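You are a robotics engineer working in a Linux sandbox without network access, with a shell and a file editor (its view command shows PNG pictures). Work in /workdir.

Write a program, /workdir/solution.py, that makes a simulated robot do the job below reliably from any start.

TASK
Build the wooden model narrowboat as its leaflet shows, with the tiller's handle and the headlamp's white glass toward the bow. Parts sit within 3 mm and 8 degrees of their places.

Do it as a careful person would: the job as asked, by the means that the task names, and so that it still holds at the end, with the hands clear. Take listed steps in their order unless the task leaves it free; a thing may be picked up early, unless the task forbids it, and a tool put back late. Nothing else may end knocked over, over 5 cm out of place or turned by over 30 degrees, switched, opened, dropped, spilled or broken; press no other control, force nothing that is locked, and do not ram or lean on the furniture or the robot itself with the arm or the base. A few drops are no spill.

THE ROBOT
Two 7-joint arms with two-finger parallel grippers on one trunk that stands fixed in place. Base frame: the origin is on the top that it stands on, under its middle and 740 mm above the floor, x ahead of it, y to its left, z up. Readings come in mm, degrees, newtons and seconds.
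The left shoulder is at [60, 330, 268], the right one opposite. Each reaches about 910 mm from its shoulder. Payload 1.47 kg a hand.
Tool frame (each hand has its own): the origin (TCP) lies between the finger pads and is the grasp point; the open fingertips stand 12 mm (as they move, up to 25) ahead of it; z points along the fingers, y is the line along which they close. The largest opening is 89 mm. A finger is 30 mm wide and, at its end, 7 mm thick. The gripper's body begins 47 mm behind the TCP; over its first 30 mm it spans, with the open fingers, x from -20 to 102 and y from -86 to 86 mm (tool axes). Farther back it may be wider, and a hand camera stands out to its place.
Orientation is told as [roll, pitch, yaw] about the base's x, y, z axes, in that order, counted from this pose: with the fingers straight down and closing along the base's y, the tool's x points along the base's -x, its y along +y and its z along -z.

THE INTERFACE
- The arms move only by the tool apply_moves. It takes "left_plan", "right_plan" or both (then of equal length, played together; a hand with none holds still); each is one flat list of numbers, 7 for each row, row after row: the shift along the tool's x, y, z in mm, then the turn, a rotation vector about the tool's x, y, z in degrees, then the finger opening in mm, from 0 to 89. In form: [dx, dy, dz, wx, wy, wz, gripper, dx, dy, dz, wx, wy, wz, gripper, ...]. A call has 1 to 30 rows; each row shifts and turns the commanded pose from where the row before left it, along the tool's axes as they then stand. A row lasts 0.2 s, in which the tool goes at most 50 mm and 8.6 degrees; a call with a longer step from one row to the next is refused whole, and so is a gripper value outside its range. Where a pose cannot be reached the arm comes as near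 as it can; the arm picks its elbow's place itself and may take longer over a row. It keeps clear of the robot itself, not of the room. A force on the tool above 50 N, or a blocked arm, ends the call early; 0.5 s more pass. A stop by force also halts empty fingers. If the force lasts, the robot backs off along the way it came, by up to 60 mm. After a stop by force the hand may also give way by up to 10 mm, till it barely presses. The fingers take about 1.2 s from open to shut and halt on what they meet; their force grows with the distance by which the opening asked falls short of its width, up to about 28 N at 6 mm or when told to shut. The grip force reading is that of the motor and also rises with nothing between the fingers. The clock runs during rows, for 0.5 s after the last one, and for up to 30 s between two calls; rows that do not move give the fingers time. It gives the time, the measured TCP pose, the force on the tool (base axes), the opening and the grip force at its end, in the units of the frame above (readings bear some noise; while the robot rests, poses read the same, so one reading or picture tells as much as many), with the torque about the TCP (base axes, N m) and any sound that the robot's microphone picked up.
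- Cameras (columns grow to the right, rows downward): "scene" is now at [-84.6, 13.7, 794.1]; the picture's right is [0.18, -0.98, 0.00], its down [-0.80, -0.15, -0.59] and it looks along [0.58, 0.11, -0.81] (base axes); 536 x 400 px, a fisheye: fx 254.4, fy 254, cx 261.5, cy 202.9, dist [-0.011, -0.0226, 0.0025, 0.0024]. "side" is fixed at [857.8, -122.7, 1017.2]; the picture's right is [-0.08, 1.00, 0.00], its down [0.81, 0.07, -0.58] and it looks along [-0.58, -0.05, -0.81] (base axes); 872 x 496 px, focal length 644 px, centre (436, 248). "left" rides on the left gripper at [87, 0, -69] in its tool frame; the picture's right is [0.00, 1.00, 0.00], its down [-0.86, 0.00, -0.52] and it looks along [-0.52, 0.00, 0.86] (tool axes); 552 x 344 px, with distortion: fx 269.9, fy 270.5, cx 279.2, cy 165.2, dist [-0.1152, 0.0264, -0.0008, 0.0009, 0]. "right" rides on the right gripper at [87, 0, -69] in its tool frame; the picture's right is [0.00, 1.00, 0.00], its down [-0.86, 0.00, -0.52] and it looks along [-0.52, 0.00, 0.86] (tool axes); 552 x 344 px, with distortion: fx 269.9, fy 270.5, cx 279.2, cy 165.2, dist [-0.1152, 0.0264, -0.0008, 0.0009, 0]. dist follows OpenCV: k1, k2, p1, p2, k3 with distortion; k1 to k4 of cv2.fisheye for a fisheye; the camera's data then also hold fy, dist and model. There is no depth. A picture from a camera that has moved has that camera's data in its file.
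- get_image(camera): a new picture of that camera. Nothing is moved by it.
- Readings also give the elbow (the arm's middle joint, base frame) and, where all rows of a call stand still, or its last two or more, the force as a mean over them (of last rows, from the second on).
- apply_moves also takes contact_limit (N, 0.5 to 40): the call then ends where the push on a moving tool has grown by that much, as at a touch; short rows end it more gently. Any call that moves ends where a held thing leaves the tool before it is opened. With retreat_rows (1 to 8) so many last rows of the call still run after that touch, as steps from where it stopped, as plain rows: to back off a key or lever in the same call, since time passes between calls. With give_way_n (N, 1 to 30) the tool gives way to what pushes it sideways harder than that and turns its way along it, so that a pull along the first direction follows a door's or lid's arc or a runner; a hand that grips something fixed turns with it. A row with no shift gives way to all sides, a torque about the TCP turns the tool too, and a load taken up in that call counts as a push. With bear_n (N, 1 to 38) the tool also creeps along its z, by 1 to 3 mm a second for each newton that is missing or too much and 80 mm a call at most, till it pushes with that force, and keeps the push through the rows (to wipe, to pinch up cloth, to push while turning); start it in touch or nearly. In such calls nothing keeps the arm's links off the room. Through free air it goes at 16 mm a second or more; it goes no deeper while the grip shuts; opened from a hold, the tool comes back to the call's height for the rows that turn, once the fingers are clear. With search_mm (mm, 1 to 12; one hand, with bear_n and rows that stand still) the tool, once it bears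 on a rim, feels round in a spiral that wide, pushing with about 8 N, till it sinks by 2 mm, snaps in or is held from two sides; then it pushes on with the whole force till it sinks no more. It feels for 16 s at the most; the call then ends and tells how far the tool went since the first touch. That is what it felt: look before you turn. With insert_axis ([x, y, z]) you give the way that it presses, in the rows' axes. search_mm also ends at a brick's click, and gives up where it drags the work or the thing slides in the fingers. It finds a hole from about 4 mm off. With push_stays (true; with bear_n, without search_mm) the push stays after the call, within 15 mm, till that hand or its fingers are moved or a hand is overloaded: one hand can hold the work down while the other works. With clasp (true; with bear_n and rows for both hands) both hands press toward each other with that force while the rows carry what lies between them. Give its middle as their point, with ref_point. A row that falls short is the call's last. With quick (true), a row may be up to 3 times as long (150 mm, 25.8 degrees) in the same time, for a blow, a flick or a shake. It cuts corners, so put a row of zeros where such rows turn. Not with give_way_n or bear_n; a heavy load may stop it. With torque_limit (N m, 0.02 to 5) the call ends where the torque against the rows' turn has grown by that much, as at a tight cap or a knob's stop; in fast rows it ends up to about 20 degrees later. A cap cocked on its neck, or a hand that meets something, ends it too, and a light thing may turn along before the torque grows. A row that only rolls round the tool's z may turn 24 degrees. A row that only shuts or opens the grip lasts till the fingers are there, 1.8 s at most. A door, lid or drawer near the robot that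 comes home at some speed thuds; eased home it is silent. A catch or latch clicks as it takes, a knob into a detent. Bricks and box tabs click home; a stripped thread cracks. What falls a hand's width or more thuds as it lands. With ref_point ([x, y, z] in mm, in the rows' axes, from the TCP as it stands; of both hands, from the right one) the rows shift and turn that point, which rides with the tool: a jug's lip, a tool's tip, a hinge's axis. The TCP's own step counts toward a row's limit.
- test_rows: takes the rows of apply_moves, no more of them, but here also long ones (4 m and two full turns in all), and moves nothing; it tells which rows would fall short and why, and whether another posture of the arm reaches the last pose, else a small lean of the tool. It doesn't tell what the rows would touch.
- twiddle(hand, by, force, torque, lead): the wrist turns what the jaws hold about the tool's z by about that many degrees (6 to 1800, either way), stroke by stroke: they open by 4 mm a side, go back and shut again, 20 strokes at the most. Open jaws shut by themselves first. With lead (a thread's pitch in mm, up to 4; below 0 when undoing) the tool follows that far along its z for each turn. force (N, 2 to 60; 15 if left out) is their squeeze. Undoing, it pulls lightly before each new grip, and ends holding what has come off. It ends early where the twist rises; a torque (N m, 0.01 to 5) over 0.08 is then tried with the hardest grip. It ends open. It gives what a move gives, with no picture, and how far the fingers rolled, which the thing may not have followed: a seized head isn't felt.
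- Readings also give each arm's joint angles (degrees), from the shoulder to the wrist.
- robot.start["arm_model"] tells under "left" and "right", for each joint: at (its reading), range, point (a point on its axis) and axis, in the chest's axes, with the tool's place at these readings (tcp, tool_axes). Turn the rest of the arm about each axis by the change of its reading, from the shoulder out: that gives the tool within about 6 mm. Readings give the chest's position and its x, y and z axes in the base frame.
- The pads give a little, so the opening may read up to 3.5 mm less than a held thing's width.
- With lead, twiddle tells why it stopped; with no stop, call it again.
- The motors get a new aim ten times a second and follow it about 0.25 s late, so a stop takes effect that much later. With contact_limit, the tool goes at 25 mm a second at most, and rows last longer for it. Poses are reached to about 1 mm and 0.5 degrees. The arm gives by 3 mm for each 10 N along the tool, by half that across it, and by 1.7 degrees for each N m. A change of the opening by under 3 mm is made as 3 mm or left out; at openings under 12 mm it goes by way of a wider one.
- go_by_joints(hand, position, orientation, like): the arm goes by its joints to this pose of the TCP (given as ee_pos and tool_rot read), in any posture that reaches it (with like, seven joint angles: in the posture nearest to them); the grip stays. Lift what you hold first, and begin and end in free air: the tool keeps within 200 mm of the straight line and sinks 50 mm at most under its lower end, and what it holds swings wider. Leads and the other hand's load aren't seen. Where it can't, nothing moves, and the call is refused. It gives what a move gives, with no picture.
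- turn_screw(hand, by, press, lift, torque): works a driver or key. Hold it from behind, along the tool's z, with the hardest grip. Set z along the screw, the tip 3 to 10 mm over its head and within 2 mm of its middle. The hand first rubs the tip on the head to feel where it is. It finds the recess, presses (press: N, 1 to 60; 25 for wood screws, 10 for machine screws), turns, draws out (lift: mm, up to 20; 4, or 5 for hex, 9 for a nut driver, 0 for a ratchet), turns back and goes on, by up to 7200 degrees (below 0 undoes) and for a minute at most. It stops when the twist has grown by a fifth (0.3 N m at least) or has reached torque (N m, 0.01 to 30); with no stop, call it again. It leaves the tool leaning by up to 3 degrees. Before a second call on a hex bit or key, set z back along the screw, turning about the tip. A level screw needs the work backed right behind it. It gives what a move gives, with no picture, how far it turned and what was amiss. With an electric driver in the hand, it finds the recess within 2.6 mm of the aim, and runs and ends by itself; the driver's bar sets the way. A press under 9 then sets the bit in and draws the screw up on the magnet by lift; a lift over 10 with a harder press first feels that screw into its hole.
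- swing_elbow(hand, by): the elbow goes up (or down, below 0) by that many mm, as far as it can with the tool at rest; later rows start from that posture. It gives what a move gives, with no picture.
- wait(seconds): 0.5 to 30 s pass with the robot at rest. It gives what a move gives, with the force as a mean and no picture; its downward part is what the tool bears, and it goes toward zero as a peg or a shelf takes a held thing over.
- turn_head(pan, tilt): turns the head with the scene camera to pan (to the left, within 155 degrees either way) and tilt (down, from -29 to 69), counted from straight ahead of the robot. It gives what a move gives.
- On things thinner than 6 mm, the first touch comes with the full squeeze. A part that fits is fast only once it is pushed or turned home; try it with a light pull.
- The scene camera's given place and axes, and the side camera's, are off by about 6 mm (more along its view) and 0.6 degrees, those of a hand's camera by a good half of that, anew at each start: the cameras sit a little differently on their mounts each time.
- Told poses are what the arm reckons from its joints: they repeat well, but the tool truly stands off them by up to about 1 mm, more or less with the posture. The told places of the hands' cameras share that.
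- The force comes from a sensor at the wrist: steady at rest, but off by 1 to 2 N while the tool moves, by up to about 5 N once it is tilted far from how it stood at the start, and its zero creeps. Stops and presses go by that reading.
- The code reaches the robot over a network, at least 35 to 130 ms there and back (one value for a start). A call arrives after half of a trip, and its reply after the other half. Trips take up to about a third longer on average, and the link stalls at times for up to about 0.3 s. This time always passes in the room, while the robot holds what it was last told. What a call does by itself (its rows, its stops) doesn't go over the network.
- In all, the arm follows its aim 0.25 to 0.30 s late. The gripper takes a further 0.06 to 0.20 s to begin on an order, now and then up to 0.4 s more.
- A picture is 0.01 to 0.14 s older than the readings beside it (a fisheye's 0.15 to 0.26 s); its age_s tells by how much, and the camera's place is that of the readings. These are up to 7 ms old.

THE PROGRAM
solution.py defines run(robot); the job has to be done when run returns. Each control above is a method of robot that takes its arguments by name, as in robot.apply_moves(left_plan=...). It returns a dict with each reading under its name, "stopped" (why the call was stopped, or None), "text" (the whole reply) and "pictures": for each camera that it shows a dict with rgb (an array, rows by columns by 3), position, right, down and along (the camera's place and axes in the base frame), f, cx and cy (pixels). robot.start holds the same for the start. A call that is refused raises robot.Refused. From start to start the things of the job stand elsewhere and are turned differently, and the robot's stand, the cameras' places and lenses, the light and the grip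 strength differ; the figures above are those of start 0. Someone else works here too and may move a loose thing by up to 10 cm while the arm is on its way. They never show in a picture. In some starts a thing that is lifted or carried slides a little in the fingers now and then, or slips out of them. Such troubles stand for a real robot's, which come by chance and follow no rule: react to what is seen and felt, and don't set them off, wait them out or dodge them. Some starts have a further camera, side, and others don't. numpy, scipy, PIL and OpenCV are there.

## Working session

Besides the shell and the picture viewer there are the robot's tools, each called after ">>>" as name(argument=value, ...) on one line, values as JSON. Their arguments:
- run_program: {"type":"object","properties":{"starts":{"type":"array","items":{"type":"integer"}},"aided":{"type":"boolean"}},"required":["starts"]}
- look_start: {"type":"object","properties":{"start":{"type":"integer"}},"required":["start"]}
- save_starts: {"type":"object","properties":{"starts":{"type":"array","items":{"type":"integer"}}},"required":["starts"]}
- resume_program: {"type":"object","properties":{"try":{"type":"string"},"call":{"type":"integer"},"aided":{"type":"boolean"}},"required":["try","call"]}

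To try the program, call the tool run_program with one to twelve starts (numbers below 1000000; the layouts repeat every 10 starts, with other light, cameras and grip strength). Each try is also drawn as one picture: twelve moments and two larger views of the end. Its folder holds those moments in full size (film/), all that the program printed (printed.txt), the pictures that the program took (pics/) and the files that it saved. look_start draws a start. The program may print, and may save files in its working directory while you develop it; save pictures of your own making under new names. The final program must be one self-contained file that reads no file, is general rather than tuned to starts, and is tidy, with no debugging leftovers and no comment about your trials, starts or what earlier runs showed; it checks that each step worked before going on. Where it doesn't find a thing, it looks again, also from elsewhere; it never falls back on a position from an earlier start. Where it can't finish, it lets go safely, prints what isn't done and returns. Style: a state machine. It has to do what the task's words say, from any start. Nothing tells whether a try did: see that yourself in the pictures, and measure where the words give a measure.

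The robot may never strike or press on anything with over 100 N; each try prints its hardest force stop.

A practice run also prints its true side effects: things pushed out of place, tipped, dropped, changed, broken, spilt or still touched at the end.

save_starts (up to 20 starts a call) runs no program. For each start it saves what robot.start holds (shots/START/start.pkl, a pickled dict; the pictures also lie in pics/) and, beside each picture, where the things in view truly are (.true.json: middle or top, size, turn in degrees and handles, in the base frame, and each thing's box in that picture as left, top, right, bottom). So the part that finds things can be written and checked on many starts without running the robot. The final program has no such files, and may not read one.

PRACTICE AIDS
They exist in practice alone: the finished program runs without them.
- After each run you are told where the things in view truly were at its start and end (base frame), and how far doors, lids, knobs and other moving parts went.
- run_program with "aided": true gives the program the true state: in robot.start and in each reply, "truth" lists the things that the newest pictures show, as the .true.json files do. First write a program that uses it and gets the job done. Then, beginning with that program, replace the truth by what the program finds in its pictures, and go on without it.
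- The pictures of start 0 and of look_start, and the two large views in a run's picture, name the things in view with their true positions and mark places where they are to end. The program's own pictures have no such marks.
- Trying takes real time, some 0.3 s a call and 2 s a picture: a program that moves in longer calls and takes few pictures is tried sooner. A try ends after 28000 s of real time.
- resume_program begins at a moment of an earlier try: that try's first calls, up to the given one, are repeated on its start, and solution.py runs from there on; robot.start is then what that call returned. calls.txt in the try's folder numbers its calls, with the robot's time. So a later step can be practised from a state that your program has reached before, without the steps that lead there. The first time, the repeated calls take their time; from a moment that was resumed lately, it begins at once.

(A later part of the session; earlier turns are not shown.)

```bash
cd /workdir && cat src/c_vision.py src/c_vision2.py
```

```text
# ---------------------------------------------------------------- seeing

# For each paint, and last for the table: mean and spread of brightness, redness and blueness (see View._tints).
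TINTS = np.array([
    [(-0.45, 0.66, 0.14), (0.32, 0.17, 0.11)], [(-0.73, -0.55, -0.09), (0.30, 0.19, 0.10)],
    [(-0.75, -0.42, 0.65), (0.38, 0.14, 0.14)], [(-0.10, 0.46, -0.25), (0.32, 0.10, 0.20)],
    [(-0.08, 0.12, -0.55), (0.30, 0.10, 0.20)], [(-0.30, 0.11, -0.56), (0.38, 0.10, 0.22)],
    [(-1.40, -0.06, 0.16), (0.42, 0.07, 0.10)], [(0.22, -0.11, 0.14), (0.20, 0.04, 0.05)],
    [(-0.10, -0.15, 0.23), (0.20, 0.03, 0.04)], [(-0.82, 0.01, 0.18), (0.24, 0.05, 0.06)],
    [(-0.05, 0.01, -0.02), (0.30, 0.05, 0.08)], [(0.03, -0.10, 0.18), (0.25, 0.04, 0.05)],
    [(-0.08, 0.01, -0.01), (0.26, 0.04, 0.055)]], "f4")


def paint_evidence(tints):
    """For each paint and for the table, how much each pixel looks like it: from -1 to 1."""
    distances = np.array([np.sqrt(cv2.transform(np.square((tints - mean) / spread), np.ones((1, 3))))
                          for mean, spread in TINTS])
    rival = np.minimum(distances[TABLE], 3.2)
    evidence = np.clip((rival - distances) / 1.5, -1, 1)
    evidence[TABLE] = np.clip(3 - distances[TABLE], -1, 1)
    return evidence.astype("f2")


class Camera:
    """A hand's camera: how it truly sits on its mount, and how the bare table looks to it."""

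    def __init__(self, picture, tool):
        self.place = inverse(tool) @ told_pose(picture)
        self.offset = np.eye(4)
        self.table = np.array([185.0, 150, 103])


def told_pose(picture):
    axes = np.array([picture["right"], picture["down"], picture["along"]]).T
    return frame(picture["position"], Rotation.from_matrix(axes).as_matrix())


class View:
    """One picture, with what stood in front of the camera as it was taken."""

    def __init__(self, picture, camera, opening):
        self.camera, self.told = camera, told_pose(picture)
        self.tool = self.told @ inverse(camera.place)
        self.fingers = moved(finger_solids(round(opening)), self.tool)
        self.focal = np.array([picture["f"], picture["fy"]], "f4")
        self.middle, self.dist = np.array([picture["cx"], picture["cy"]], "f4"), np.array(picture["dist"], "f4")
        self.colours = cv2.GaussianBlur(picture["rgb"].astype("f4"), (0, 0), 0.6)
        self.size = np.array(self.colours.shape[1::-1])
        self.evidence = paint_evidence(self._tints())

    @property
    def pose(self):
        return self.told @ self.camera.offset

    def _tints(self):
        """Each pixel's brightness, redness and blueness, counted from the table's."""
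        pixels = np.mgrid[0:self.size[0]:6, 0:self.size[1]:6].reshape(2, -1).T
        x, y, _ = self.on_level(pixels, 0).T
        r, g, b = colours = self.colours[pixels[:, 1], pixels[:, 0]].T
        bare = (x > 0) & (x < 480) & (abs(y) < 390) & (r > 1.4 * b) & (r > 80) & (r < 1.4 * g)
        if bare.sum() > 400:
            self.camera.table = np.median(colours[:, bare], axis=1)
        logs = np.log((self.colours + 12) / (self.camera.table + 12).astype("f4"))
        return logs @ np.array([[0.5, 1, 0], [0.4, -1, -1], [0.1, 0, 1]], "f4")

    def pixels(self, points):
        """Where points, given in the camera's frame, show in the picture."""
        depth = np.maximum(points[..., 2], 1)
        x, y = points[..., 0] / depth, points[..., 1] / depth
        k1, k2, p1, p2, k3 = self.dist
        r = np.minimum(x * x + y * y, 4)
        gain = 1 + r * (k1 + r * (k2 + r * k3))
        return np.stack([x * gain + 2 * p1 * x * y + p2 * (r + 2 * x * x),
                         y * gain + p1 * (r + 2 * y * y) + 2 * p2 * x * y], -1) * self.focal + self.middle

    def rays(self, pixels):
        """The directions of pixels in the base frame."""
        plain = (np.reshape(pixels, (-1, 1, 2)).astype(float) - self.middle) / self.focal
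        plain = cv2.undistortPointsIter(plain, np.eye(3), self.dist, None, None, (cv2.TERM_CRITERIA_COUNT, 12, 0))
        return unit(np.c_[plain[:, 0], np.ones(len(plain))]) @ self.pose[:3, :3].T

    def on_level(self, pixels, height):
        eye, rays = self.pose[:3, 3], self.rays(pixels)
        return eye + rays * ((height - eye[2]) / np.minimum(rays[:, 2:], -1e-6))

    def inside(self, pixels, margin=0):
        return ((pixels >= margin) & (pixels <= self.size - 1 - margin)).all(-1)

    def shows(self, points, screens=(), margin=5):
        """Which of some points are in the picture and not hidden."""
        eye = self.pose[:3, 3]
        local = carry(inverse(self.pose), points)
        depth = cast([*self.fingers, *screens], eye, unit(points - eye))[0]
        return self.inside(self.pixels(local), margin) & (local[:, 2] > 20) & (
            depth > np.linalg.norm(local, axis=1) - 2)

    def sample(self, image, pixels):
        pixels = pixels.astype("f4")
        return cv2.remap(image, pixels[..., 0], pixels[..., 1], cv2.INTER_CUBIC, borderMode=cv2.BORDER_REPLICATE)

    def paint_at(self, pixels, paints):
        """From -1 to 1, how much pixels look like those paints."""
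        spots = np.clip(np.rint(pixels), 0, self.size - 1).astype(int)
        return self.evidence[paints, spots[..., 1], spots[..., 0]].astype(float)


def outline(view, shape, pose, screens, margin):
    """The shape's edge points that the view should show: index, pixel, normal there, paints on both sides."""
    seen = inverse(view.pose) @ pose
    eye = inverse(seen)[:3, 3]
    a, b = (((eye - shape.edge) * face).sum(1) > 0 for face in (shape.face_a, shape.face_b))
    points = carry(seen, shape.edge)
    pixels = view.pixels(points)
    sharp = (shape.face_a * shape.face_b).sum(1) < 0.8
    index = np.flatnonzero(((a != b) | (a & b & sharp)) & view.inside(pixels, margin + 2) & (points[:, 2] > 20))
    if not len(index):
        return index, np.zeros((0, 2)), np.zeros((0, 2)), np.zeros((2, 0), int)
    pixels, distance = pixels[index], np.linalg.norm(points[index], axis=1)
    along = view.pixels(points[index] + 0.1 * shape.tangent[index] @ seen[:3, :3].T) - pixels
    normals = unit(along[:, ::-1] * [1, -1])

    def beside(steps):
        return view.rays(np.vstack([pixels + step * normals for step in steps]))

    depth, paint, facing = (np.array(np.split(part, 2)) for part in
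                            cast(shape.solids, eye, beside((-0.3, 0.3)) @ pose[:3, :3]))
    hidden = cast([*view.fingers, *screens], view.pose[:3, 3], beside((-margin, 0, margin)))[0].reshape(3, -1)
    good = (abs(depth.min(0) - distance - 0.75) < 2.25) & (hidden[1] > distance - 1.5)
    good &= hidden.min(0) > distance - 3 - 2 * margin * distance / view.focal[0]
    good &= (paint[0] != paint[1]) | ((facing[0] * facing[1]).sum(1) < 0.5)
    return index[good], pixels[good], normals[good], paint[:, good]


def find_edges(view, pixels, normals, paints, reach):
    """How far along each normal the likeliest edge lies, and how clear it is."""
    steps = np.arange(-reach - 1, reach + 1.01, 0.5)
    spots = pixels[:, None] + steps[:, None] * normals[:, None]
    colours = view.sample(view.colours, spots)
    slope = np.linalg.norm(colours[:, 2:] - colours[:, :-2], axis=2)
    before, here, after = slope[:, :-2], slope[:, 1:-1], slope[:, 2:]
    steps, spots = steps[2:-2], spots[:, 2:-2]
    merit = np.where((here > before) & (here >= after), np.sqrt(here), 0) * np.exp(-0.5 * (steps / reach) ** 2)
    for side, paint in zip((-2, 2), paints):
        likeness = view.paint_at(spots + side * normals[:, None], paint[:, None])
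        merit *= np.where(paint[:, None] < 0, 1, 1.6 + likeness)
    best = np.arange(len(merit)), merit.argmax(1)
    bend = np.minimum(before[best] - 2 * here[best] + after[best], -1e-6)
    shift = steps[best[1]] + np.clip(0.25 * (before[best] - after[best]) / bend, -0.5, 0.5)
    return shift, np.where(merit[best] > 0, np.clip((here[best] - 3) / 9, 0, 1), 0)


def stiffness(shifts, turns, axes=np.eye(3)):
    """How firmly a pose is believed, from its spreads along and about some axes."""
    both = np.kron(np.eye(2), axes)
    return both @ np.diag(np.r_[np.broadcast_to(shifts, 3), np.broadcast_to(turns, 3)] ** -2.0) @ both.T


def edge_equations(view, shape, pose, screens, reach):
    """How the found edges' misses change with the thing's pose and with the camera's, the misses, their weights."""
    index, pixels, normals, paints = outline(view, shape, pose, screens, max(reach, 2.5))
    if len(index) < 6:
        return np.zeros((0, 12)), np.zeros(0), np.zeros(0)
    shift, clear = find_edges(view, pixels, normals, paints, reach)
    points = carry(pose, shape.edge[index])
    local = carry(inverse(view.pose), points)
    pull = np.array([((view.pixels(local + 0.01 * axis) - pixels) * normals).sum(1) for axis in np.eye(3)]).T / 0.01
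    outer = pull @ view.pose[:3, :3].T
    rates = np.c_[outer, np.radians(np.cross(points - carry(pose, shape.centre), outer)),
                  -pull, -np.radians(np.cross(local, pull))]
    return rates, shift, clear * np.where((paints[0] == paints[1]), 0.4, 1)


@dataclass
class Fit:
    pose: np.ndarray
    support: float  # the share of the outline that lies on edges
    points: int
    firmness: np.ndarray


def refine(shape, pose, views, belief, screens=(), reaches=(4, 2.5, 1.5, 1.5), calibrate=False, start=None):
    """Fits a shape's outline to the pictures, held to `pose` by the 6x6 `belief`.

    With `calibrate`, the views' camera is fitted on its mount as well.
    """
    camera, believed = views[0].camera, pose
    pose = pose if start is None else start
    free = 12 if calibrate else 6
    prior = block_diag(belief, stiffness(4, 0.7))[:free, :free]
    for reach in reaches:
        parts = [edge_equations(view, shape, pose, screens, reach) for view in views]
        rates, misses, clear = (np.concatenate(column) for column in zip(*parts))
        share = np.concatenate([np.full(len(part[1]), min(1, 60 / (part[2].sum() + 1))) for part in parts])
        drift = np.r_[carry(pose, shape.centre) - carry(believed, shape.centre), rotvec_of(pose @ inverse(believed)),
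                      camera.offset[:3, 3], rotvec_of(camera.offset)][:free]
        rates, step, scale = rates[:, :free], np.zeros(free), reach / 4
        for softness in (3, 2, 1.3, 1, 1, 1):
            weights = share * clear / (scale ** 2 + ((misses - rates @ step) / softness) ** 2)
            firmness = rates.T @ (rates * weights[:, None]) + prior
            step = np.linalg.solve(firmness, rates.T @ (weights * misses) - prior @ drift)
        pose = nudge(pose, step[:6], shape.centre)
        if calibrate:
            camera.offset = camera.offset @ frame(step[6:9]) @ turn(step[9:])
    on_edge = (clear > 0.1) & (abs(misses - rates @ step) < 0.8)
    return Fit(pose, on_edge.sum() / max(len(misses), 1), len(misses), firmness[:6, :6])


# ---------------------------------------------------------------- finding things

FIELD = np.array([(-80, -700), (680, 700)])  # corners of the area in which things are sought


class Thing:
    """One thing of a kind, where it is believed to be."""

    def __init__(self, kind, pose, merit=0.0):
        if kind is RING and pose[2, 2] < 0:
            pose = nudge(pose, np.r_[0, 0, 0, 180 * pose[:3, 0]], kind.shape.centre)
        if kind.folds == ROUND:
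            up = pose[2, :3]
            pose = pose @ turn(Z * np.degrees(np.arctan2(up[1], up[0])))
        self.kind, self.pose, self.merit = kind, pose, merit
        self.solids = moved(kind.shape.solids, pose)
        self.centre = carry(pose, kind.shape.centre)
        self.bounds = box(*zip(kind.shape.corners.min(0), kind.shape.corners.max(0)), GREY).moved(pose)

    def overlaps(self, other):
        return any((a.kind.shape.clearance(carry(inverse(a.pose) @ b.pose, b.kind.shape.skin)) < 0).mean() > 0.22
                   for a, b in ((self, other), (other, self))) or np.linalg.norm(self.centre - other.centre) < 9


def solids_of(things):
    return [solid for thing in things for solid in thing.solids]


def cover(view, outlines):
    """The pixels within the convex outlines of some sets of points, and just round them."""
    mask, seen = np.zeros(view.size[::-1], np.uint8), inverse(view.pose)
    for points in outlines:
        local = carry(seen, points)
        if (local[:, 2] > 20).sum() > 2:
            pixels = np.clip(view.pixels(local[local[:, 2] > 20]), -2000, 2000)
            cv2.fillConvexPoly(mask, cv2.convexHull(np.rint(pixels).astype(np.int32)), 1)
    return cv2.dilate(mask, np.ones((5, 5))) > 0


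class Remainder:
    """What a view shows besides the fingers and the things that are known."""

    def __init__(self, view, known):
        self.view, self.evidence = view, view.evidence.astype("f4")
        self.ground = self.evidence[TABLE] > 0
        for thing in known:
            covered = cover(view, [carry(thing.pose, thing.kind.shape.edge)])
            plain = [BLACK, WALNUT, CREAM, WHITE, GREY, *np.unique(thing.kind.shape.skin_paint)]
            for paint in plain if thing.kind in (HULL, PEG_BOARD, ROOF) else range(TABLE):
                np.minimum(self.evidence[paint], -0.2, out=self.evidence[paint], where=covered)
            self.ground |= covered
        self.hidden = cover(view, [solid.corners for solid in [*view.fingers, *TRUNK]])
        self.hidden[[0, -1]] = self.hidden[:, [0, -1]] = True
        self.evidence[:, self.hidden] = 0

    def painted(self, kind):
        speck = np.ones((2, 2) if kind.small else (5, 5))
        gap = np.ones([2 * int(900 / max(self.view.pose[2, 3], 130)) + 1] * 2)
        mask = (self.evidence[list(kind.keys)].max(0) > 0.6).astype(np.uint8)
        return cv2.morphologyEx(cv2.morphologyEx(mask, cv2.MORPH_OPEN, speck), cv2.MORPH_CLOSE, gap)

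    def patches(self, kind):
        """For each patch that could be a thing of that kind: how likely it is one, its pixel, and its place."""
        view, shape = self.view, kind.shape
        count, labels, stats, middles = cv2.connectedComponentsWithStats(self.painted(kind))
        if count == 1:
            return
        spots = view.on_level(middles[1:], 12)
        scale = np.linalg.norm(spots - view.pose[:3, 3], axis=1) / view.focal[0]
        share = stats[1:, 4] * scale ** 2 / (shape.skin_area * np.isin(shape.skin_paint, kind.keys).sum() / 3)
        within = ((spots[:, :2] > FIELD[0]) & (spots[:, :2] < FIELD[1])).all(1)
        short = stats[1:, 2:4].max(1) * scale < 4 * shape.radius
        for k in np.flatnonzero(within & short & (share > 0.12) & (share < 5)):
            patch = (labels == k + 1).astype(np.uint8)
            around = cv2.dilate(patch, np.ones((15, 15))) > cv2.dilate(patch, np.ones((7, 7)))
            ground = (self.ground[around & ~self.hidden].sum() + 1) / ((around & ~self.hidden).sum() + 2)
            yield min(share[k], 1 / share[k]) * (ground ** 3 if kind.small else 1), middles[k + 1], spots[k]

    def read(self, points, paint):
        """The evidence for a paint at some points, and whether the view shows them."""
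        local = carry(inverse(self.view.pose), points)
        x, y = np.moveaxis(np.clip(self.view.pixels(local) + 0.5, 0, self.view.size - 1).astype(int), -1, 0)
        shown = ~self.hidden[y, x] & (local[..., 2] > 20)
        return self.evidence[paint, y, x] * shown, shown

    def denies(self, kind, spot):
        """Whether the view shows that place plainly, and none of the kind's paints there."""
        points = spot + np.mgrid[-8:9:4, -8:9:4, 0:1].reshape(3, -1).T
        return self.read(points, TABLE)[0].min() > -0.9 and all(
            shown.all() and evidence.max() < 0.3 for evidence, shown in (self.read(points, key) for key in kind.keys))

    def score(self, shape, rotations, places, step):
        """How well the paints of every so many points of a shape match in each of many poses."""
        view, seen = self.view, inverse(self.view.pose)
        rotations = (seen[:3, :3] @ rotations).transpose(0, 2, 1)
        points = shape.skin[::step] @ rotations + carry(seen, places)[:, None]
        facing = -(shape.skin_normal[::step] @ (rotations @ unit(points.mean(1))[:, :, None]))[..., 0]
        spots = np.clip(view.pixels(points.astype("f4")) + 0.5, 0, view.size - 1).astype(int)
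        return (np.maximum(facing, 0) * self.evidence[shape.skin_paint[::step], spots[..., 1], spots[..., 0]]).sum(1)


def rough_poses(kind, remainders, starts):
    """The best poses near some starting ones, sought by sliding and turning them on their level."""
    shape, random = kind.shape, np.random.default_rng(0)
    headings = np.arange(0, 360 / (2 if kind.folds == 2 else 1), 30)
    starts = [nudge(start, np.r_[0, 0, 0, Z * heading], shape.centre) for start in starts
              for heading in (headings[:1] if kind.folds == ROUND and abs(start[2, 2]) > 0.99 else headings)]
    rotations = np.array([start[:3, :3] for start in starts])
    centres = np.array([carry(start, shape.centre) for start in starts])
    brood, step = 16 if kind.small else 32, len(shape.skin) // 110 + 1
    for size in (1, 0.7, 0.5, 0.35, 0.22, 0.14, 0.08):
        steps = random.normal(0, size, (len(centres), brood, 3)) * [shape.radius / 3, shape.radius / 3, 14]
        steps *= random.uniform(0.3, 1.3, steps.shape) * (np.arange(brood) > 0)[:, None]
        spins = Rotation.from_rotvec(steps.reshape(-1, 3) * Z, degrees=True).as_matrix().reshape(-1, brood, 3, 3)
        tried, middles = spins @ rotations[:, None], centres[:, None] + steps * [1, 1, 0]
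        places = (middles - tried @ shape.centre).reshape(-1, 3)
        scores = sum(part.score(shape, tried.reshape(-1, 3, 3), places, step if size > 0.3 else 1)
                     for part in remainders).reshape(-1, brood)
        rows = np.argsort(-scores.max(1))[:max(12, int(0.75 * len(scores)))]
        best = rows, scores[rows].argmax(1)
        rotations, centres, scores = tried[best], middles[best], scores[best]
    poses = []
    for rotation, centre, score in zip(rotations, centres, scores):
        pose = frame(centre - rotation @ shape.centre, rotation)
        if score > max(0, 0.7 * scores[0]) and all(difference(kind, pose, other)[1] > 24 for other in poses):
            poses.append(pose)
    return poses[:7 if kind.small else 3]


def difference(kind, a, b):
    """Distance and angle between two poses of a kind, as far as they can be told apart."""
    apart = gap_between(a, b, kind.shape.centre)[0]
    if kind.folds == ROUND:
        angle = angle_between(a[:3, 2], b[:3, 2])
        return apart, min(angle, 180 - angle) if kind is RING else angle
    return apart, min(gap_between(a @ spin, b)[1] for spin in kind.turns)


def merit_of(shape, pose, views, screens):
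    """From 0 to 1, how well the pictures bear a pose out: by its edges, its paints, and what lies round it."""
    edges, spill, paints = [], [], []
    for view in views:
        index, pixels, normals, sides = outline(view, shape, pose, screens, 2.5)
        if len(index) < 6:
            continue
        shift, clear = find_edges(view, pixels, normals, sides, 2)
        telling = (sides[0] != sides[1]) & (sides != PINE).all(0)
        edges += list(((clear > 0.1) * np.exp(-0.5 * (shift / 0.9) ** 2))[telling])
        outside = pixels + np.where(sides[0] < 0, -4, 4)[:, None] * normals
        spill += list(view.paint_at(outside, sides.max(0))[telling & (sides.min(0) < 0)] > 0.5)
        skin = carry(pose, shape.skin)
        facing = (unit(view.pose[:3, 3] - skin) * (shape.skin_normal @ pose[:3, :3].T)).sum(1) > 0.3
        bare = facing & (shape.skin_paint != PINE) & view.shows(skin, screens, 2)
        paints += list(view.paint_at(view.pixels(carry(inverse(view.pose), skin[bare])), shape.skin_paint[bare]))
    if min(len(edges), len(spill), len(paints)) < 10:
        return 0.0
    return np.mean(edges) * (1 - 0.7 * np.mean(spill)) * np.clip(0.5 + 0.6 * np.mean(paints), 0, 1)


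def seeing(views, kind, pose, most=3):
    """The views that show most of a thing, nearest first."""
    points = carry(pose, kind.shape.skin[::len(kind.shape.skin) // 24])
    shares = [view.shows(points).mean() for view in views]
    ranks = [np.linalg.norm(view.pose[:3, 3] - points.mean(0)) / (share + 0.01) for view, share in zip(views, shares)]
    return [views[k] for k in np.argsort(ranks) if shares[k] > (0.4 if kind.small else 0.2)][:most]


def sharpen(kind, pose, views, screens):
    """The thing near a rough pose, fitted to its edges."""
    belief = stiffness((8, 8, 1.5), (6, 6, 12) if kind.small else (0.7, 0.7, 5))
    pose = refine(kind.shape, pose, views, belief, screens, (8, 5, 3, 2, 1.5)).pose
    return Thing(kind, pose, merit_of(kind.shape, pose, views, screens))


def sightings(kind, remainders):
    """Each patch of a kind's paints once, the likeliest first: how likely, its view, its pixel and its place."""
    patches = [(fit * 0.3 ** sum(kind.small and other.denies(kind, spot) for other in remainders if other is not part),
                part.view, pixel, spot) for part in remainders for fit, pixel, spot in part.patches(kind)]
    kept = []
    for fit, view, pixel, spot in sorted(patches, key=lambda patch: -patch[0]):
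        if fit > 0.08 and all(np.linalg.norm(spot - other) > kind.shape.radius + 6 for *_, other in kept):
            kept.append((fit, view, pixel, spot))
    return kept


def explain(kind, view, pixel, remainders, screens):
    """The thing of that kind that best explains the patch at a pixel, or None."""
    eye, ray = view.pose[:3, 3], view.rays(pixel)[0]
    rests = kind.rests + ([frame(Z * kind.perch)] if kind.perch else [])
    depth, _, normal = cast(screens, eye, ray[None])
    if normal[0, 2] > 0.9:
        rests += [frame(Z * (eye + depth[0] * ray)[2]) @ rest for rest in [*kind.rests, np.eye(4)]]
    centres = [carry(rest, kind.shape.centre) for rest in rests]
    starts = [frame(view.on_level(pixel, centre[2])[0] - centre) @ rest for rest, centre in zip(rests, centres)]
    views = [part.view for part in remainders]
    near = [view] + seeing(views, kind, starts[0])
    things = [sharpen(kind, pose, seeing(views, kind, pose) or [view], screens)
              for pose in rough_poses(kind, [part for part in remainders if part.view in near], starts)]
    return max(things, key=lambda thing: thing.merit, default=None)


def discover(kinds, views, known, near=None):
    """The things of some kinds that the views show besides those known; each patch goes to the kind it fits best."""
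    remainders, screens, offers = [Remainder(view, known) for view in views], solids_of(known), []
    for kind in kinds:
        places = [place for place in sightings(kind, remainders)
                  if near is None or np.linalg.norm((place[3] - near)[:2]) < 20 + kind.shape.radius]
        for _, view, pixel, _ in places[:4]:
            thing = explain(kind, view, pixel, remainders, screens)
            if thing and thing.merit > 0.3:
                offers.append(thing)
                if thing.merit > 0.5 and not kind.small:
                    break
    found = []
    for thing in sorted(offers, key=lambda offer: -offer.merit):
        wanted = sum(other.kind is thing.kind for other in found) < thing.kind.count
        if wanted and not any(thing.overlaps(other) for other in found + known):
            found.append(thing)
    return found


def find_fixture(kind, views, known, cell=6):
    """A large thing that stands level, found by matching its top against maps of the whole field; or None."""
    shape, remainders = kind.sought, [Remainder(view, known) for view in views]
    grid = np.moveaxis(np.mgrid[FIELD[0, 0]:FIELD[1, 0]:cell, FIELD[0, 1]:FIELD[1, 1]:cell, 0:1], 0, -1)[:, :, 0]
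    upward = shape.skin_normal[:, 2] > 0.3
    layers = np.c_[shape.skin_paint, np.rint(shape.skin[:, 2] / 8) * 8].astype(int)
    rim, headings, (rows, columns) = int(shape.radius / cell) + 12, np.arange(0, 360, 4), grid.shape[:2]
    scores = np.zeros((len(headings), rows, columns), "f4")
    for paint, height in np.unique(layers[upward], axis=0):
        points = shape.skin[upward & (layers == (paint, height)).all(1)]
        evidence, shown = np.sum([part.read(grid + Z * height, paint) for part in remainders], axis=0)
        chart = np.pad(evidence / (shown + 0.3), rim).astype("f4")
        for score, heading in zip(scores, headings):
            for i, j in np.rint(carry(turn(Z * heading), points)[:, :2] / cell).astype(int) + rim:
                score += chart[i:i + rows, j:j + columns]
    things = []
    for _ in range(3):
        k, row, column = np.unravel_index(scores.argmax(), scores.shape)
        pose = flat(*grid[row, column, :2], headings[k])
        things.append(sharpen(kind, pose, seeing(views, kind, pose) or views, solids_of(known)))
        alike = (headings - headings[k] + 20) % 360 <= 40
        scores[alike, max(row - 4, 0):row + 5, max(column - 4, 0):column + 5] = -np.inf
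    best = max(things, key=lambda thing: thing.merit)
    return best if best.merit > 0.3 else None
```

```bash
cd /workdir && cat src/d_body.py src/e_motion.py
```

```text
# ---------------------------------------------------------------- the robot's body

HANDS = ("left", "right")
WIDEST = 89.0
PAD_HALF_WIDTH, PAD_LENGTH = 15.0, 38.0
CAMERA_PLACE, CAMERA_AXIS = np.array([87.0, 0, -69]), unit([-0.52, 0, 0.855])


def other(hand):
    return HANDS[hand == "left"]


def tip_reach(opening):
    """How far the fingertips stand ahead of the TCP: they swing on 55 mm links."""
    return np.sqrt(55.0 ** 2 - (opening / 2 - 9.0) ** 2) - 30.0


def slab(xs, ys, z):
    return [(xs[0], ys[0], z), (xs[1], ys[0], z), (xs[1], ys[1], z), (xs[0], ys[1], z)]


@functools.cache
def finger_solids(opening):
    gap, tip, solids = opening / 2, tip_reach(opening), []
    for side in (-1, 1):
        def out(a, b):
            return side * (gap + a), side * (gap + b)

        solids += [box((-15, 15), out(0, 7), (tip - 42, tip), BLACK),
                   box((-9, 9), out(0, 13.5), (tip - 42, tip - 10), BLACK),
                   Solid(slab((-16, 16), out(0, 17), tip - 39), slab((-16, 16), out(-8, 26), tip - 72), BLACK),
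                   Solid(slab((-8, 8), out(5, 20), tip - 46), slab((-8, 8), out(5, 52), tip - 66), BLACK),
                   box((-8, 8), out(5, 52), (tip - 92, tip - 66), BLACK)]
    return solids


PALM_SOLIDS = [Solid(slab((-22, 22), (-53, 53), -47), slab((-38, 38), (-50, 50), -150), WHITE),
               box((70, 106), (-15, 15), (-100, -58), BLACK), box((38, 85), (-7, 7), (-125, -85), BLACK)]


def surface_points(solids, step):
    """Points on the faces of four-cornered solids, about `step` apart."""
    points = []
    for solid in solids:
        low, high = solid.low, solid.high
        spans = np.linalg.norm([low[1] - low[0], low[3] - low[0], high[0] - low[0]], axis=1)
        shares = np.stack(np.meshgrid(*[np.linspace(0, 1, int(s / step) + 2) for s in spans]), -1).reshape(-1, 3)
        u, v, w = np.hsplit(shares[((shares == 0) | (shares == 1)).any(1)], 3)
        a, b = (ring[0] + u * (ring[1] - ring[0]) + v * (ring[3] - ring[0]) for ring in (low, high))
        points.append(a + w * (b - a))
    return np.vstack(points)


@functools.cache
def hand_points(opening, step=5.0):
    """Points on the fingers' blades and on the rest of the hand, in the tool frame."""
    solids = finger_solids(opening)
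    blades = [s for i, s in enumerate(solids) if i % 5 < 2]
    links = [s for i, s in enumerate(solids) if i % 5 >= 2]
    return surface_points(blades, step), surface_points(links + PALM_SOLIDS, 2.6 * step)


def trunk_solids():
    """The arms' columns with their plugs, and the post that carries the head."""
    solids = rod(50, 0, 70, GREY) + [box((-75, 70), (-45, 45), (70, 140), BLACK),
                                     box((-130, 20), (-35, 35), (140, 900), BLACK)]
    for y in (-330, 330):
        column = rod(64, 0, 14, WHITE) + rod(47, 14, 270, WHITE) + [box((-110, 0), (-30, 30), (0, 55), WHITE)]
        solids += moved(column, frame((60, y, 0)))
    return solids


TRUNK = trunk_solids()


class Chain:
    """Kinematics of one arm, and balls that fill its links."""

    UPPER_ARM, FOREARM, WRIST = slice(0, 7), slice(7, 18), slice(18, None)
    RADII = np.array([50.0] * 10 + [42] * 6 + [36] * 2 + [44] * 2 + [42] * 4)

    def __init__(self, start, hand):
        model, chest = start["arm_model"][hand], np.array(start["chest position"])
        self.zero, self.limits = np.array(model["at"]), np.array(model["range"])
        self.points, self.axes = np.array(model["point"]) + chest, unit(model["axis"])
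        self.tool = frame(np.array(model["tcp"]) + chest, np.array(model["tool_axes"]).T)
        self.cross = np.array([np.cross(np.eye(3), axis) for axis in self.axes])
        self.seeds = np.random.default_rng(0).uniform(
            [-120, -60, -40, 50, -120, -40, -175], [120, 50, 40, 170, 120, 120, 175], (24, 7))

    def forward(self, joints):
        """Tool poses, and each joint's point and axis, for rows of joint angles."""
        angles = np.radians(np.atleast_2d(joints) - self.zero)[:, :, None, None]
        turns = np.eye(3) + np.sin(angles) * self.cross + (1 - np.cos(angles)) * (self.cross @ self.cross)
        count = len(angles)
        rotation, shift = np.tile(np.eye(3), (count, 1, 1)), np.zeros((count, 3))
        points, axes = np.empty((2, count, 7, 3))
        for j in range(7):
            points[:, j], axes[:, j] = rotation @ self.points[j] + shift, rotation @ self.axes[j]
            rotation = rotation @ turns[:, j]
            shift = points[:, j] - rotation @ self.points[j]
        tools = np.tile(np.eye(4), (count, 1, 1))
        tools[:, :3, :3], tools[:, :3, 3] = rotation @ self.tool[:3, :3], rotation @ self.tool[:3, 3] + shift
        return tools, points, axes

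    def solve(self, goal, seeds, elbow=None, rounds=30):
        """Postures at `goal` from each seed, and which of them are good; `elbow` draws joint 3."""
        joints = np.array(np.atleast_2d(seeds), float)
        for left in range(rounds, 0, -1):
            tools, points, axes = self.forward(joints)
            turns = Rotation.from_matrix(goal[..., :3, :3] @ tools[:, :3, :3].transpose(0, 2, 1))
            miss = np.c_[(goal[..., :3, 3] - tools[:, :3, 3]) / 200, turns.as_rotvec()]
            rates = np.concatenate([np.cross(axes, tools[:, None, :3, 3] - points) / 200, axes], 2)
            back = rates @ np.linalg.inv(rates.transpose(0, 2, 1) @ rates + 1e-3 * np.eye(6))
            pull = np.zeros_like(joints)
            if elbow is not None and left > 6:
                pull[:, 2] = np.radians(elbow - joints[:, 2]) * 0.6
            step = pull + (back @ (miss - (pull[:, None] @ rates)[:, 0])[..., None])[..., 0]
            joints += np.degrees(step * np.minimum(1, 0.6 / (abs(step).max(1, keepdims=True) + 1e-9)))
            if elbow is not None:
                joints[:, ::2] = (joints[:, ::2] + 180) % 360 - 180
                joints[:, 3] = np.clip(joints[:, 3], 25, 190)
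        return joints, (np.linalg.norm(miss, axis=1) < 4e-3) & (self.slack(joints) > 2.5)

    def slack(self, joints):
        return np.minimum(joints - self.limits[:, 0], self.limits[:, 1] - joints).min(-1)

    def awkwardness(self, joints):
        near_end = np.clip(18 - np.minimum(joints - self.limits[:, 0], self.limits[:, 1] - joints), 0, None)
        return (0.5 * abs(joints[..., 2]) + 0.15 * abs(joints[..., 4]) + 4 * near_end.sum(-1)
                + 1.5 * np.clip(15 - joints[..., 5], 0, 60) + 2 * np.clip(45 - joints[..., 3], 0, None))

    def balls(self, joints):
        """Tool poses and the centres of the balls, for rows of joint angles."""
        tools, p, a = self.forward(joints)
        shoulder, upper, elbow, wrist = p[:, 1], p[:, 2], p[:, 3], p[:, 4]
        along = unit(np.sign(((wrist - elbow) * a[:, 4]).sum(1))[:, None] * a[:, 4])
        back = [tools[:, :3, 3] - d * tools[:, :3, 2] for d in (160, 200, 240, 262)]
        centres = [shoulder + (upper - shoulder) * t for t in (0, 0.25, 0.5, 0.75, 1)]
        centres += [shoulder - a[:, 1] * 70, shoulder - a[:, 1] * 60 + (upper - shoulder) * 0.25]
        centres += [elbow + a[:, 3] * d for d in (0, 35, 70)]
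        centres += [wrist - along * d for d in (290, 240, 190, 140, 95, 50)]
        centres += [wrist - along * d + a[:, 5] * e for d, e in ((120, 45), (65, 70))]
        centres += [wrist + a[:, 5] * d for d in (0, 60)] + back
        return tools, np.stack(centres, 1)


# ---------------------------------------------------------------- motion

FAR = 60.0  # clearances beyond this are not told apart


class Trouble(Exception):
    """A step did not work out."""


def clearance(solids, points, limit=FAR):
    """Each point's distance from the table and the solids, up to `limit`."""
    spots = points.reshape(-1, 3)
    least = np.minimum(spots[:, 2], limit)
    low, high = spots.min(0) - limit, spots.max(0) + limit
    for solid in solids:
        if (solid.most > low).all() and (solid.least < high).all():
            near = np.flatnonzero(((spots > solid.least - limit) & (spots < solid.most + limit)).all(1))
            least[near] = np.minimum(least[near], solid.clearance(spots[near]))
    return least.reshape(points.shape[:-1])


def ball_gaps(a, radii_a, b, radii_b):
    """For each row, the least gap between balls a and balls b."""
    squares = (a * a).sum(-1)[:, :, None] + (b * b).sum(-1)[:, None] - 2 * a @ b.transpose(0, 2, 1)
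    return (np.sqrt(np.maximum(squares, 0)) - np.reshape(radii_a, (-1, 1)) - radii_b).min((1, 2))


def tool_pose(position, roll_pitch_yaw):
    return frame(position, Rotation.from_euler("xyz", roll_pitch_yaw, degrees=True).as_matrix() @ FINGERS_DOWN)


def raised(pose, height):
    return frame(Z * height) @ pose


def between(a, b, share):
    return frame(a[:3, 3] + share * (b[:3, 3] - a[:3, 3]),
                 (a @ turn(share * rotvec_of(inverse(a) @ b)))[:3, :3])


class Arm:
    """One arm: its readings, its straight moves, and its planned moves through the room."""

    def __init__(self, robot, hand, readings):
        self.robot, self.hand, self.readings = robot, hand, readings
        self.chain = Chain(robot.start, hand)
        self.mate = None
        self.side = 1 if hand == "left" else -1
        self.park_pose = tool_pose((150, self.side * 650, 330), (0, 0, self.side * 90))
        self.park_joints = self.joints
        self.taken_as_parked = False
        self.aim = self.pose
        self.grip = WIDEST
        self.load = np.zeros((0, 3))
        self.random = np.random.default_rng(1)

    def reading(self, name):
        return np.array(self.readings[f"{self.hand}_{name}"], float)

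    @property
    def pose(self):
        return tool_pose(self.reading("ee_pos"), self.reading("tool_rot"))

    @property
    def joints(self):
        return self.reading("joint angles")

    @property
    def opening(self):
        return float(self.reading("opening"))

    def bulk(self):
        """Balls that fill the arm and its hand as they stand."""
        tools, centres = self.chain.balls(self.park_joints if self.taken_as_parked else self.joints)
        hand = carry(tools[0], [(0, 45, -65), (0, -45, -65), (0, 35, -10), (0, -35, -10), (0, 0, -115), (85, 0, -80)])
        return np.vstack([centres[0], hand]), np.r_[Chain.RADII, 45, 45, 36, 36, 55, 30]

    # -- what is possible

    def link_room(self, joints, solids, opening=None):
        """For rows of joint angles, the links' room from the things, and the arm's room from the robot."""
        tools, balls = self.chain.balls(joints)
        hand = np.vstack(hand_points(round(self.opening if opening is None else opening), 14.0))
        hand = hand @ tools[:, :3, :3].transpose(0, 2, 1) + tools[:, None, :3, 3]
        radii, upper, fore, wrist = Chain.RADII, Chain.UPPER_ARM, Chain.FOREARM, Chain.WRIST
        outer = slice(fore.start, None)
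        mate, mate_radii = self.mate.bulk()
        gaps = [(clearance(solids + TRUNK, balls[:, outer], FAR + 50) - radii[outer]).min(1),
                clearance(TRUNK, hand).min(1) - 4,
                ball_gaps(balls, radii, mate[None], mate_radii) - 15,
                ball_gaps(hand, 0, mate[None], mate_radii) - 15,
                ball_gaps(balls[:, wrist], radii[wrist], balls[:, upper], radii[upper]) + 8,
                ball_gaps(hand, 0, balls[:, :wrist.start], radii[:wrist.start])]
        return np.min(gaps, axis=0)

    def room(self, joints, solids, opening=None, load=None):
        """For rows of joint angles, the room left round the whole arm and what it carries."""
        tools = self.chain.forward(joints)[0]
        points = np.vstack([*hand_points(round(self.opening if opening is None else opening), 14.0),
                            self.load if load is None else load])
        points = points @ tools[:, :3, :3].transpose(0, 2, 1) + tools[:, None, :3, 3]
        return np.minimum(self.link_room(joints, solids, opening) + 8, clearance(solids + TRUNK, points).min(1))

    def postures(self, poses, solids, opening=None, near=None):
        """Good postures at the first of some poses from which the others are reached too, best first."""
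        near = self.joints if near is None else near
        seeds = np.vstack([near, self.chain.seeds])
        for elbows in (np.zeros(len(seeds)), np.resize([50.0, -50.0, 25.0, -25.0], len(seeds))):
            first, good = self.chain.solve(poses[0], seeds, elbows)
            first = first[good]
            first = first[np.unique(np.round(first / 6), axis=0, return_index=True)[1]]
            joints, cost = first, 0.05 * abs(first - near).sum(1)
            for pose in poses:
                if not len(first):
                    break
                joints, good = self.chain.solve(pose, joints, rounds=6)
                room = self.link_room(joints, solids, opening)
                good &= room > 5
                cost = cost + (self.chain.awkwardness(joints) + 2 * np.clip(25 - room, 0, None)) / len(poses)
                first, joints, cost = first[good], joints[good], cost[good]
            if len(first):
                return sorted(zip(cost, first), key=lambda pair: pair[0])
        return []

    def route(self, goal, solids):
        """Postures that lead clear of everything from the present one to `goal`, or None."""
        start = self.joints
        ends = self.room(np.array([start, goal]), solids)

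        def free(a, b):
            steps = np.linspace(a, b, int((abs(b - a) * [1, 1, 0.7, 0.8, 0.5, 0.5, 0.3]).sum() / 3) + 2)
            need = np.min([np.full(len(steps), 22.0)] + [
                room - 1.5 + 0.5 * abs(steps - end).max(1) for room, end in zip(ends, (start, goal))], axis=0)
            return all((self.room(steps[k::3], solids) > need[k::3]).all() for k in range(min(3, len(steps))))

        if free(start, goal):
            return [goal]
        tools = self.chain.forward(np.array([start, goal]))[0]
        trees = [[start]], [[goal]]
        for height in (50, 110, 190):
            lifted, good = self.chain.solve(raised(tools, height), [start, goal], rounds=10)
            for tree, posture, reached in zip(trees, lifted, good):
                if reached and free(tree[-1][-1], posture):
                    tree.append(tree[-1] + [posture])
            if free(trees[0][-1][-1], trees[1][-1][-1]):
                return trees[0][-1][1:] + trees[1][-1][::-1]
        for attempt in range(150):
            spread = np.array([25, 20, 12, 20, 30, 20, 40]) * (1 + attempt / 60)
            via = start + (goal - start) * self.random.random() + self.random.normal(0, spread)
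            if self.chain.slack(via) < 5 or self.room(via, solids)[0] < 30:
                continue
            links = []
            for tree in trees:
                path = min(tree, key=lambda path: abs(path[-1] - via).sum())
                if free(path[-1], via):
                    tree.append(path + [via])
                    links.append(path)
            if len(links) == 2:
                return links[0][1:] + [via] + links[1][::-1]
        return None

    # -- moves

    def _call(self, control, **arguments):
        reply = control(**arguments)
        self.readings.update(reply)
        return reply["stopped"]

    def rows_to(self, goal, pace):
        shift, rotvec = goal[:3, 3] - self.aim[:3, 3], rotvec_of(inverse(self.aim) @ goal)
        count = int(min(30, max(np.linalg.norm(shift) / pace, np.linalg.norm(rotvec) / 6) + 1))
        return [[*(between(self.aim, goal, k / count)[:3, :3].T @ shift / count), *(rotvec / count), self.grip]
                for k in range(count)]

    def play(self, rows, **options):
        plan = [float(number) for row in rows for number in row]
        return self._call(self.robot.apply_moves, **{f"{self.hand}_plan": plan}, **options)

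    def slide(self, goal, pace=25.0, **options):
        """Goes straight to a pose. Returns why it stopped short, or None."""
        stopped = self.play(self.rows_to(goal, pace), **options)
        miss, twist = gap_between(goal, self.pose)
        self.aim = self.pose if stopped or miss > 4 or twist > 3 else goal
        return stopped or ("fell short" if miss > 4 or twist > 3 else None)

    def settle(self, goal, within=0.3, tries=4):
        """Works off what is left between the measured pose and `goal`."""
        for _ in range(tries):
            miss, twist = gap_between(goal, self.pose, (0, 0, 25))
            if miss < within and twist < 0.4:
                break
            self.aim = between(goal, self.pose, 0.8)
            self.slide(goal)

    def rest(self, seconds=0.5):
        self._call(self.robot.wait, seconds=seconds)

        self.grip = float(np.clip(opening, 0, WIDEST))
        self.play([[0, 0, 0, 0, 0, 0, self.grip]])

    def _leg(self, goal, posture):
        angles = Rotation.from_matrix(goal[:3, :3] @ FINGERS_DOWN).as_euler("xyz", degrees=True)
        stopped = self._call(self.robot.go_by_joints, hand=self.hand, position=goal[:3, 3].tolist(),
                             orientation=angles.tolist(), like=posture.tolist())
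        self.aim = self.pose if stopped else goal
        if stopped:
            raise Trouble(f"the {self.hand} arm was stopped on its way: {stopped}")

    def travel(self, goal, posture, solids):
        """Goes by the joints to `goal`, in about that posture. Returns whether there was a way."""
        posture = self.chain.solve(goal, posture, rounds=8)[0][0]
        route = self.route(posture, solids)
        if route is None:
            return False
        try:
            for end in route:
                start = self.joints
                count = int((abs(end - start) / [50, 50, 60, 60, 90, 70, 200]).max()) + 1
                for step in np.linspace(start, end, count + 1)[1:]:
                    self._leg(goal if np.allclose(step, posture) else self.chain.forward(step)[0][0], step)
        except self.robot.Refused:
            return False
        return gap_between(goal, self.pose)[0] < 5

    def go(self, goal, solids):
        """Goes to a pose in the free, in any good posture."""
        return any(self.travel(goal, posture, solids) for _, posture in self.postures([goal], solids)[:3])


def camera_pose(target, distance, bearing, elevation):
    """The tool pose from which its camera looks down at `target`, seen just clear of the fingers."""
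    tool = turn(Z * bearing) @ tool_pose((0, 0, 0), (0, elevation - 53.0, 0))
    sight = carry(turn(Z * bearing) @ turn(Y * elevation), X)
    return frame(target - distance * sight - carry(tool, CAMERA_PLACE)) @ tool
```

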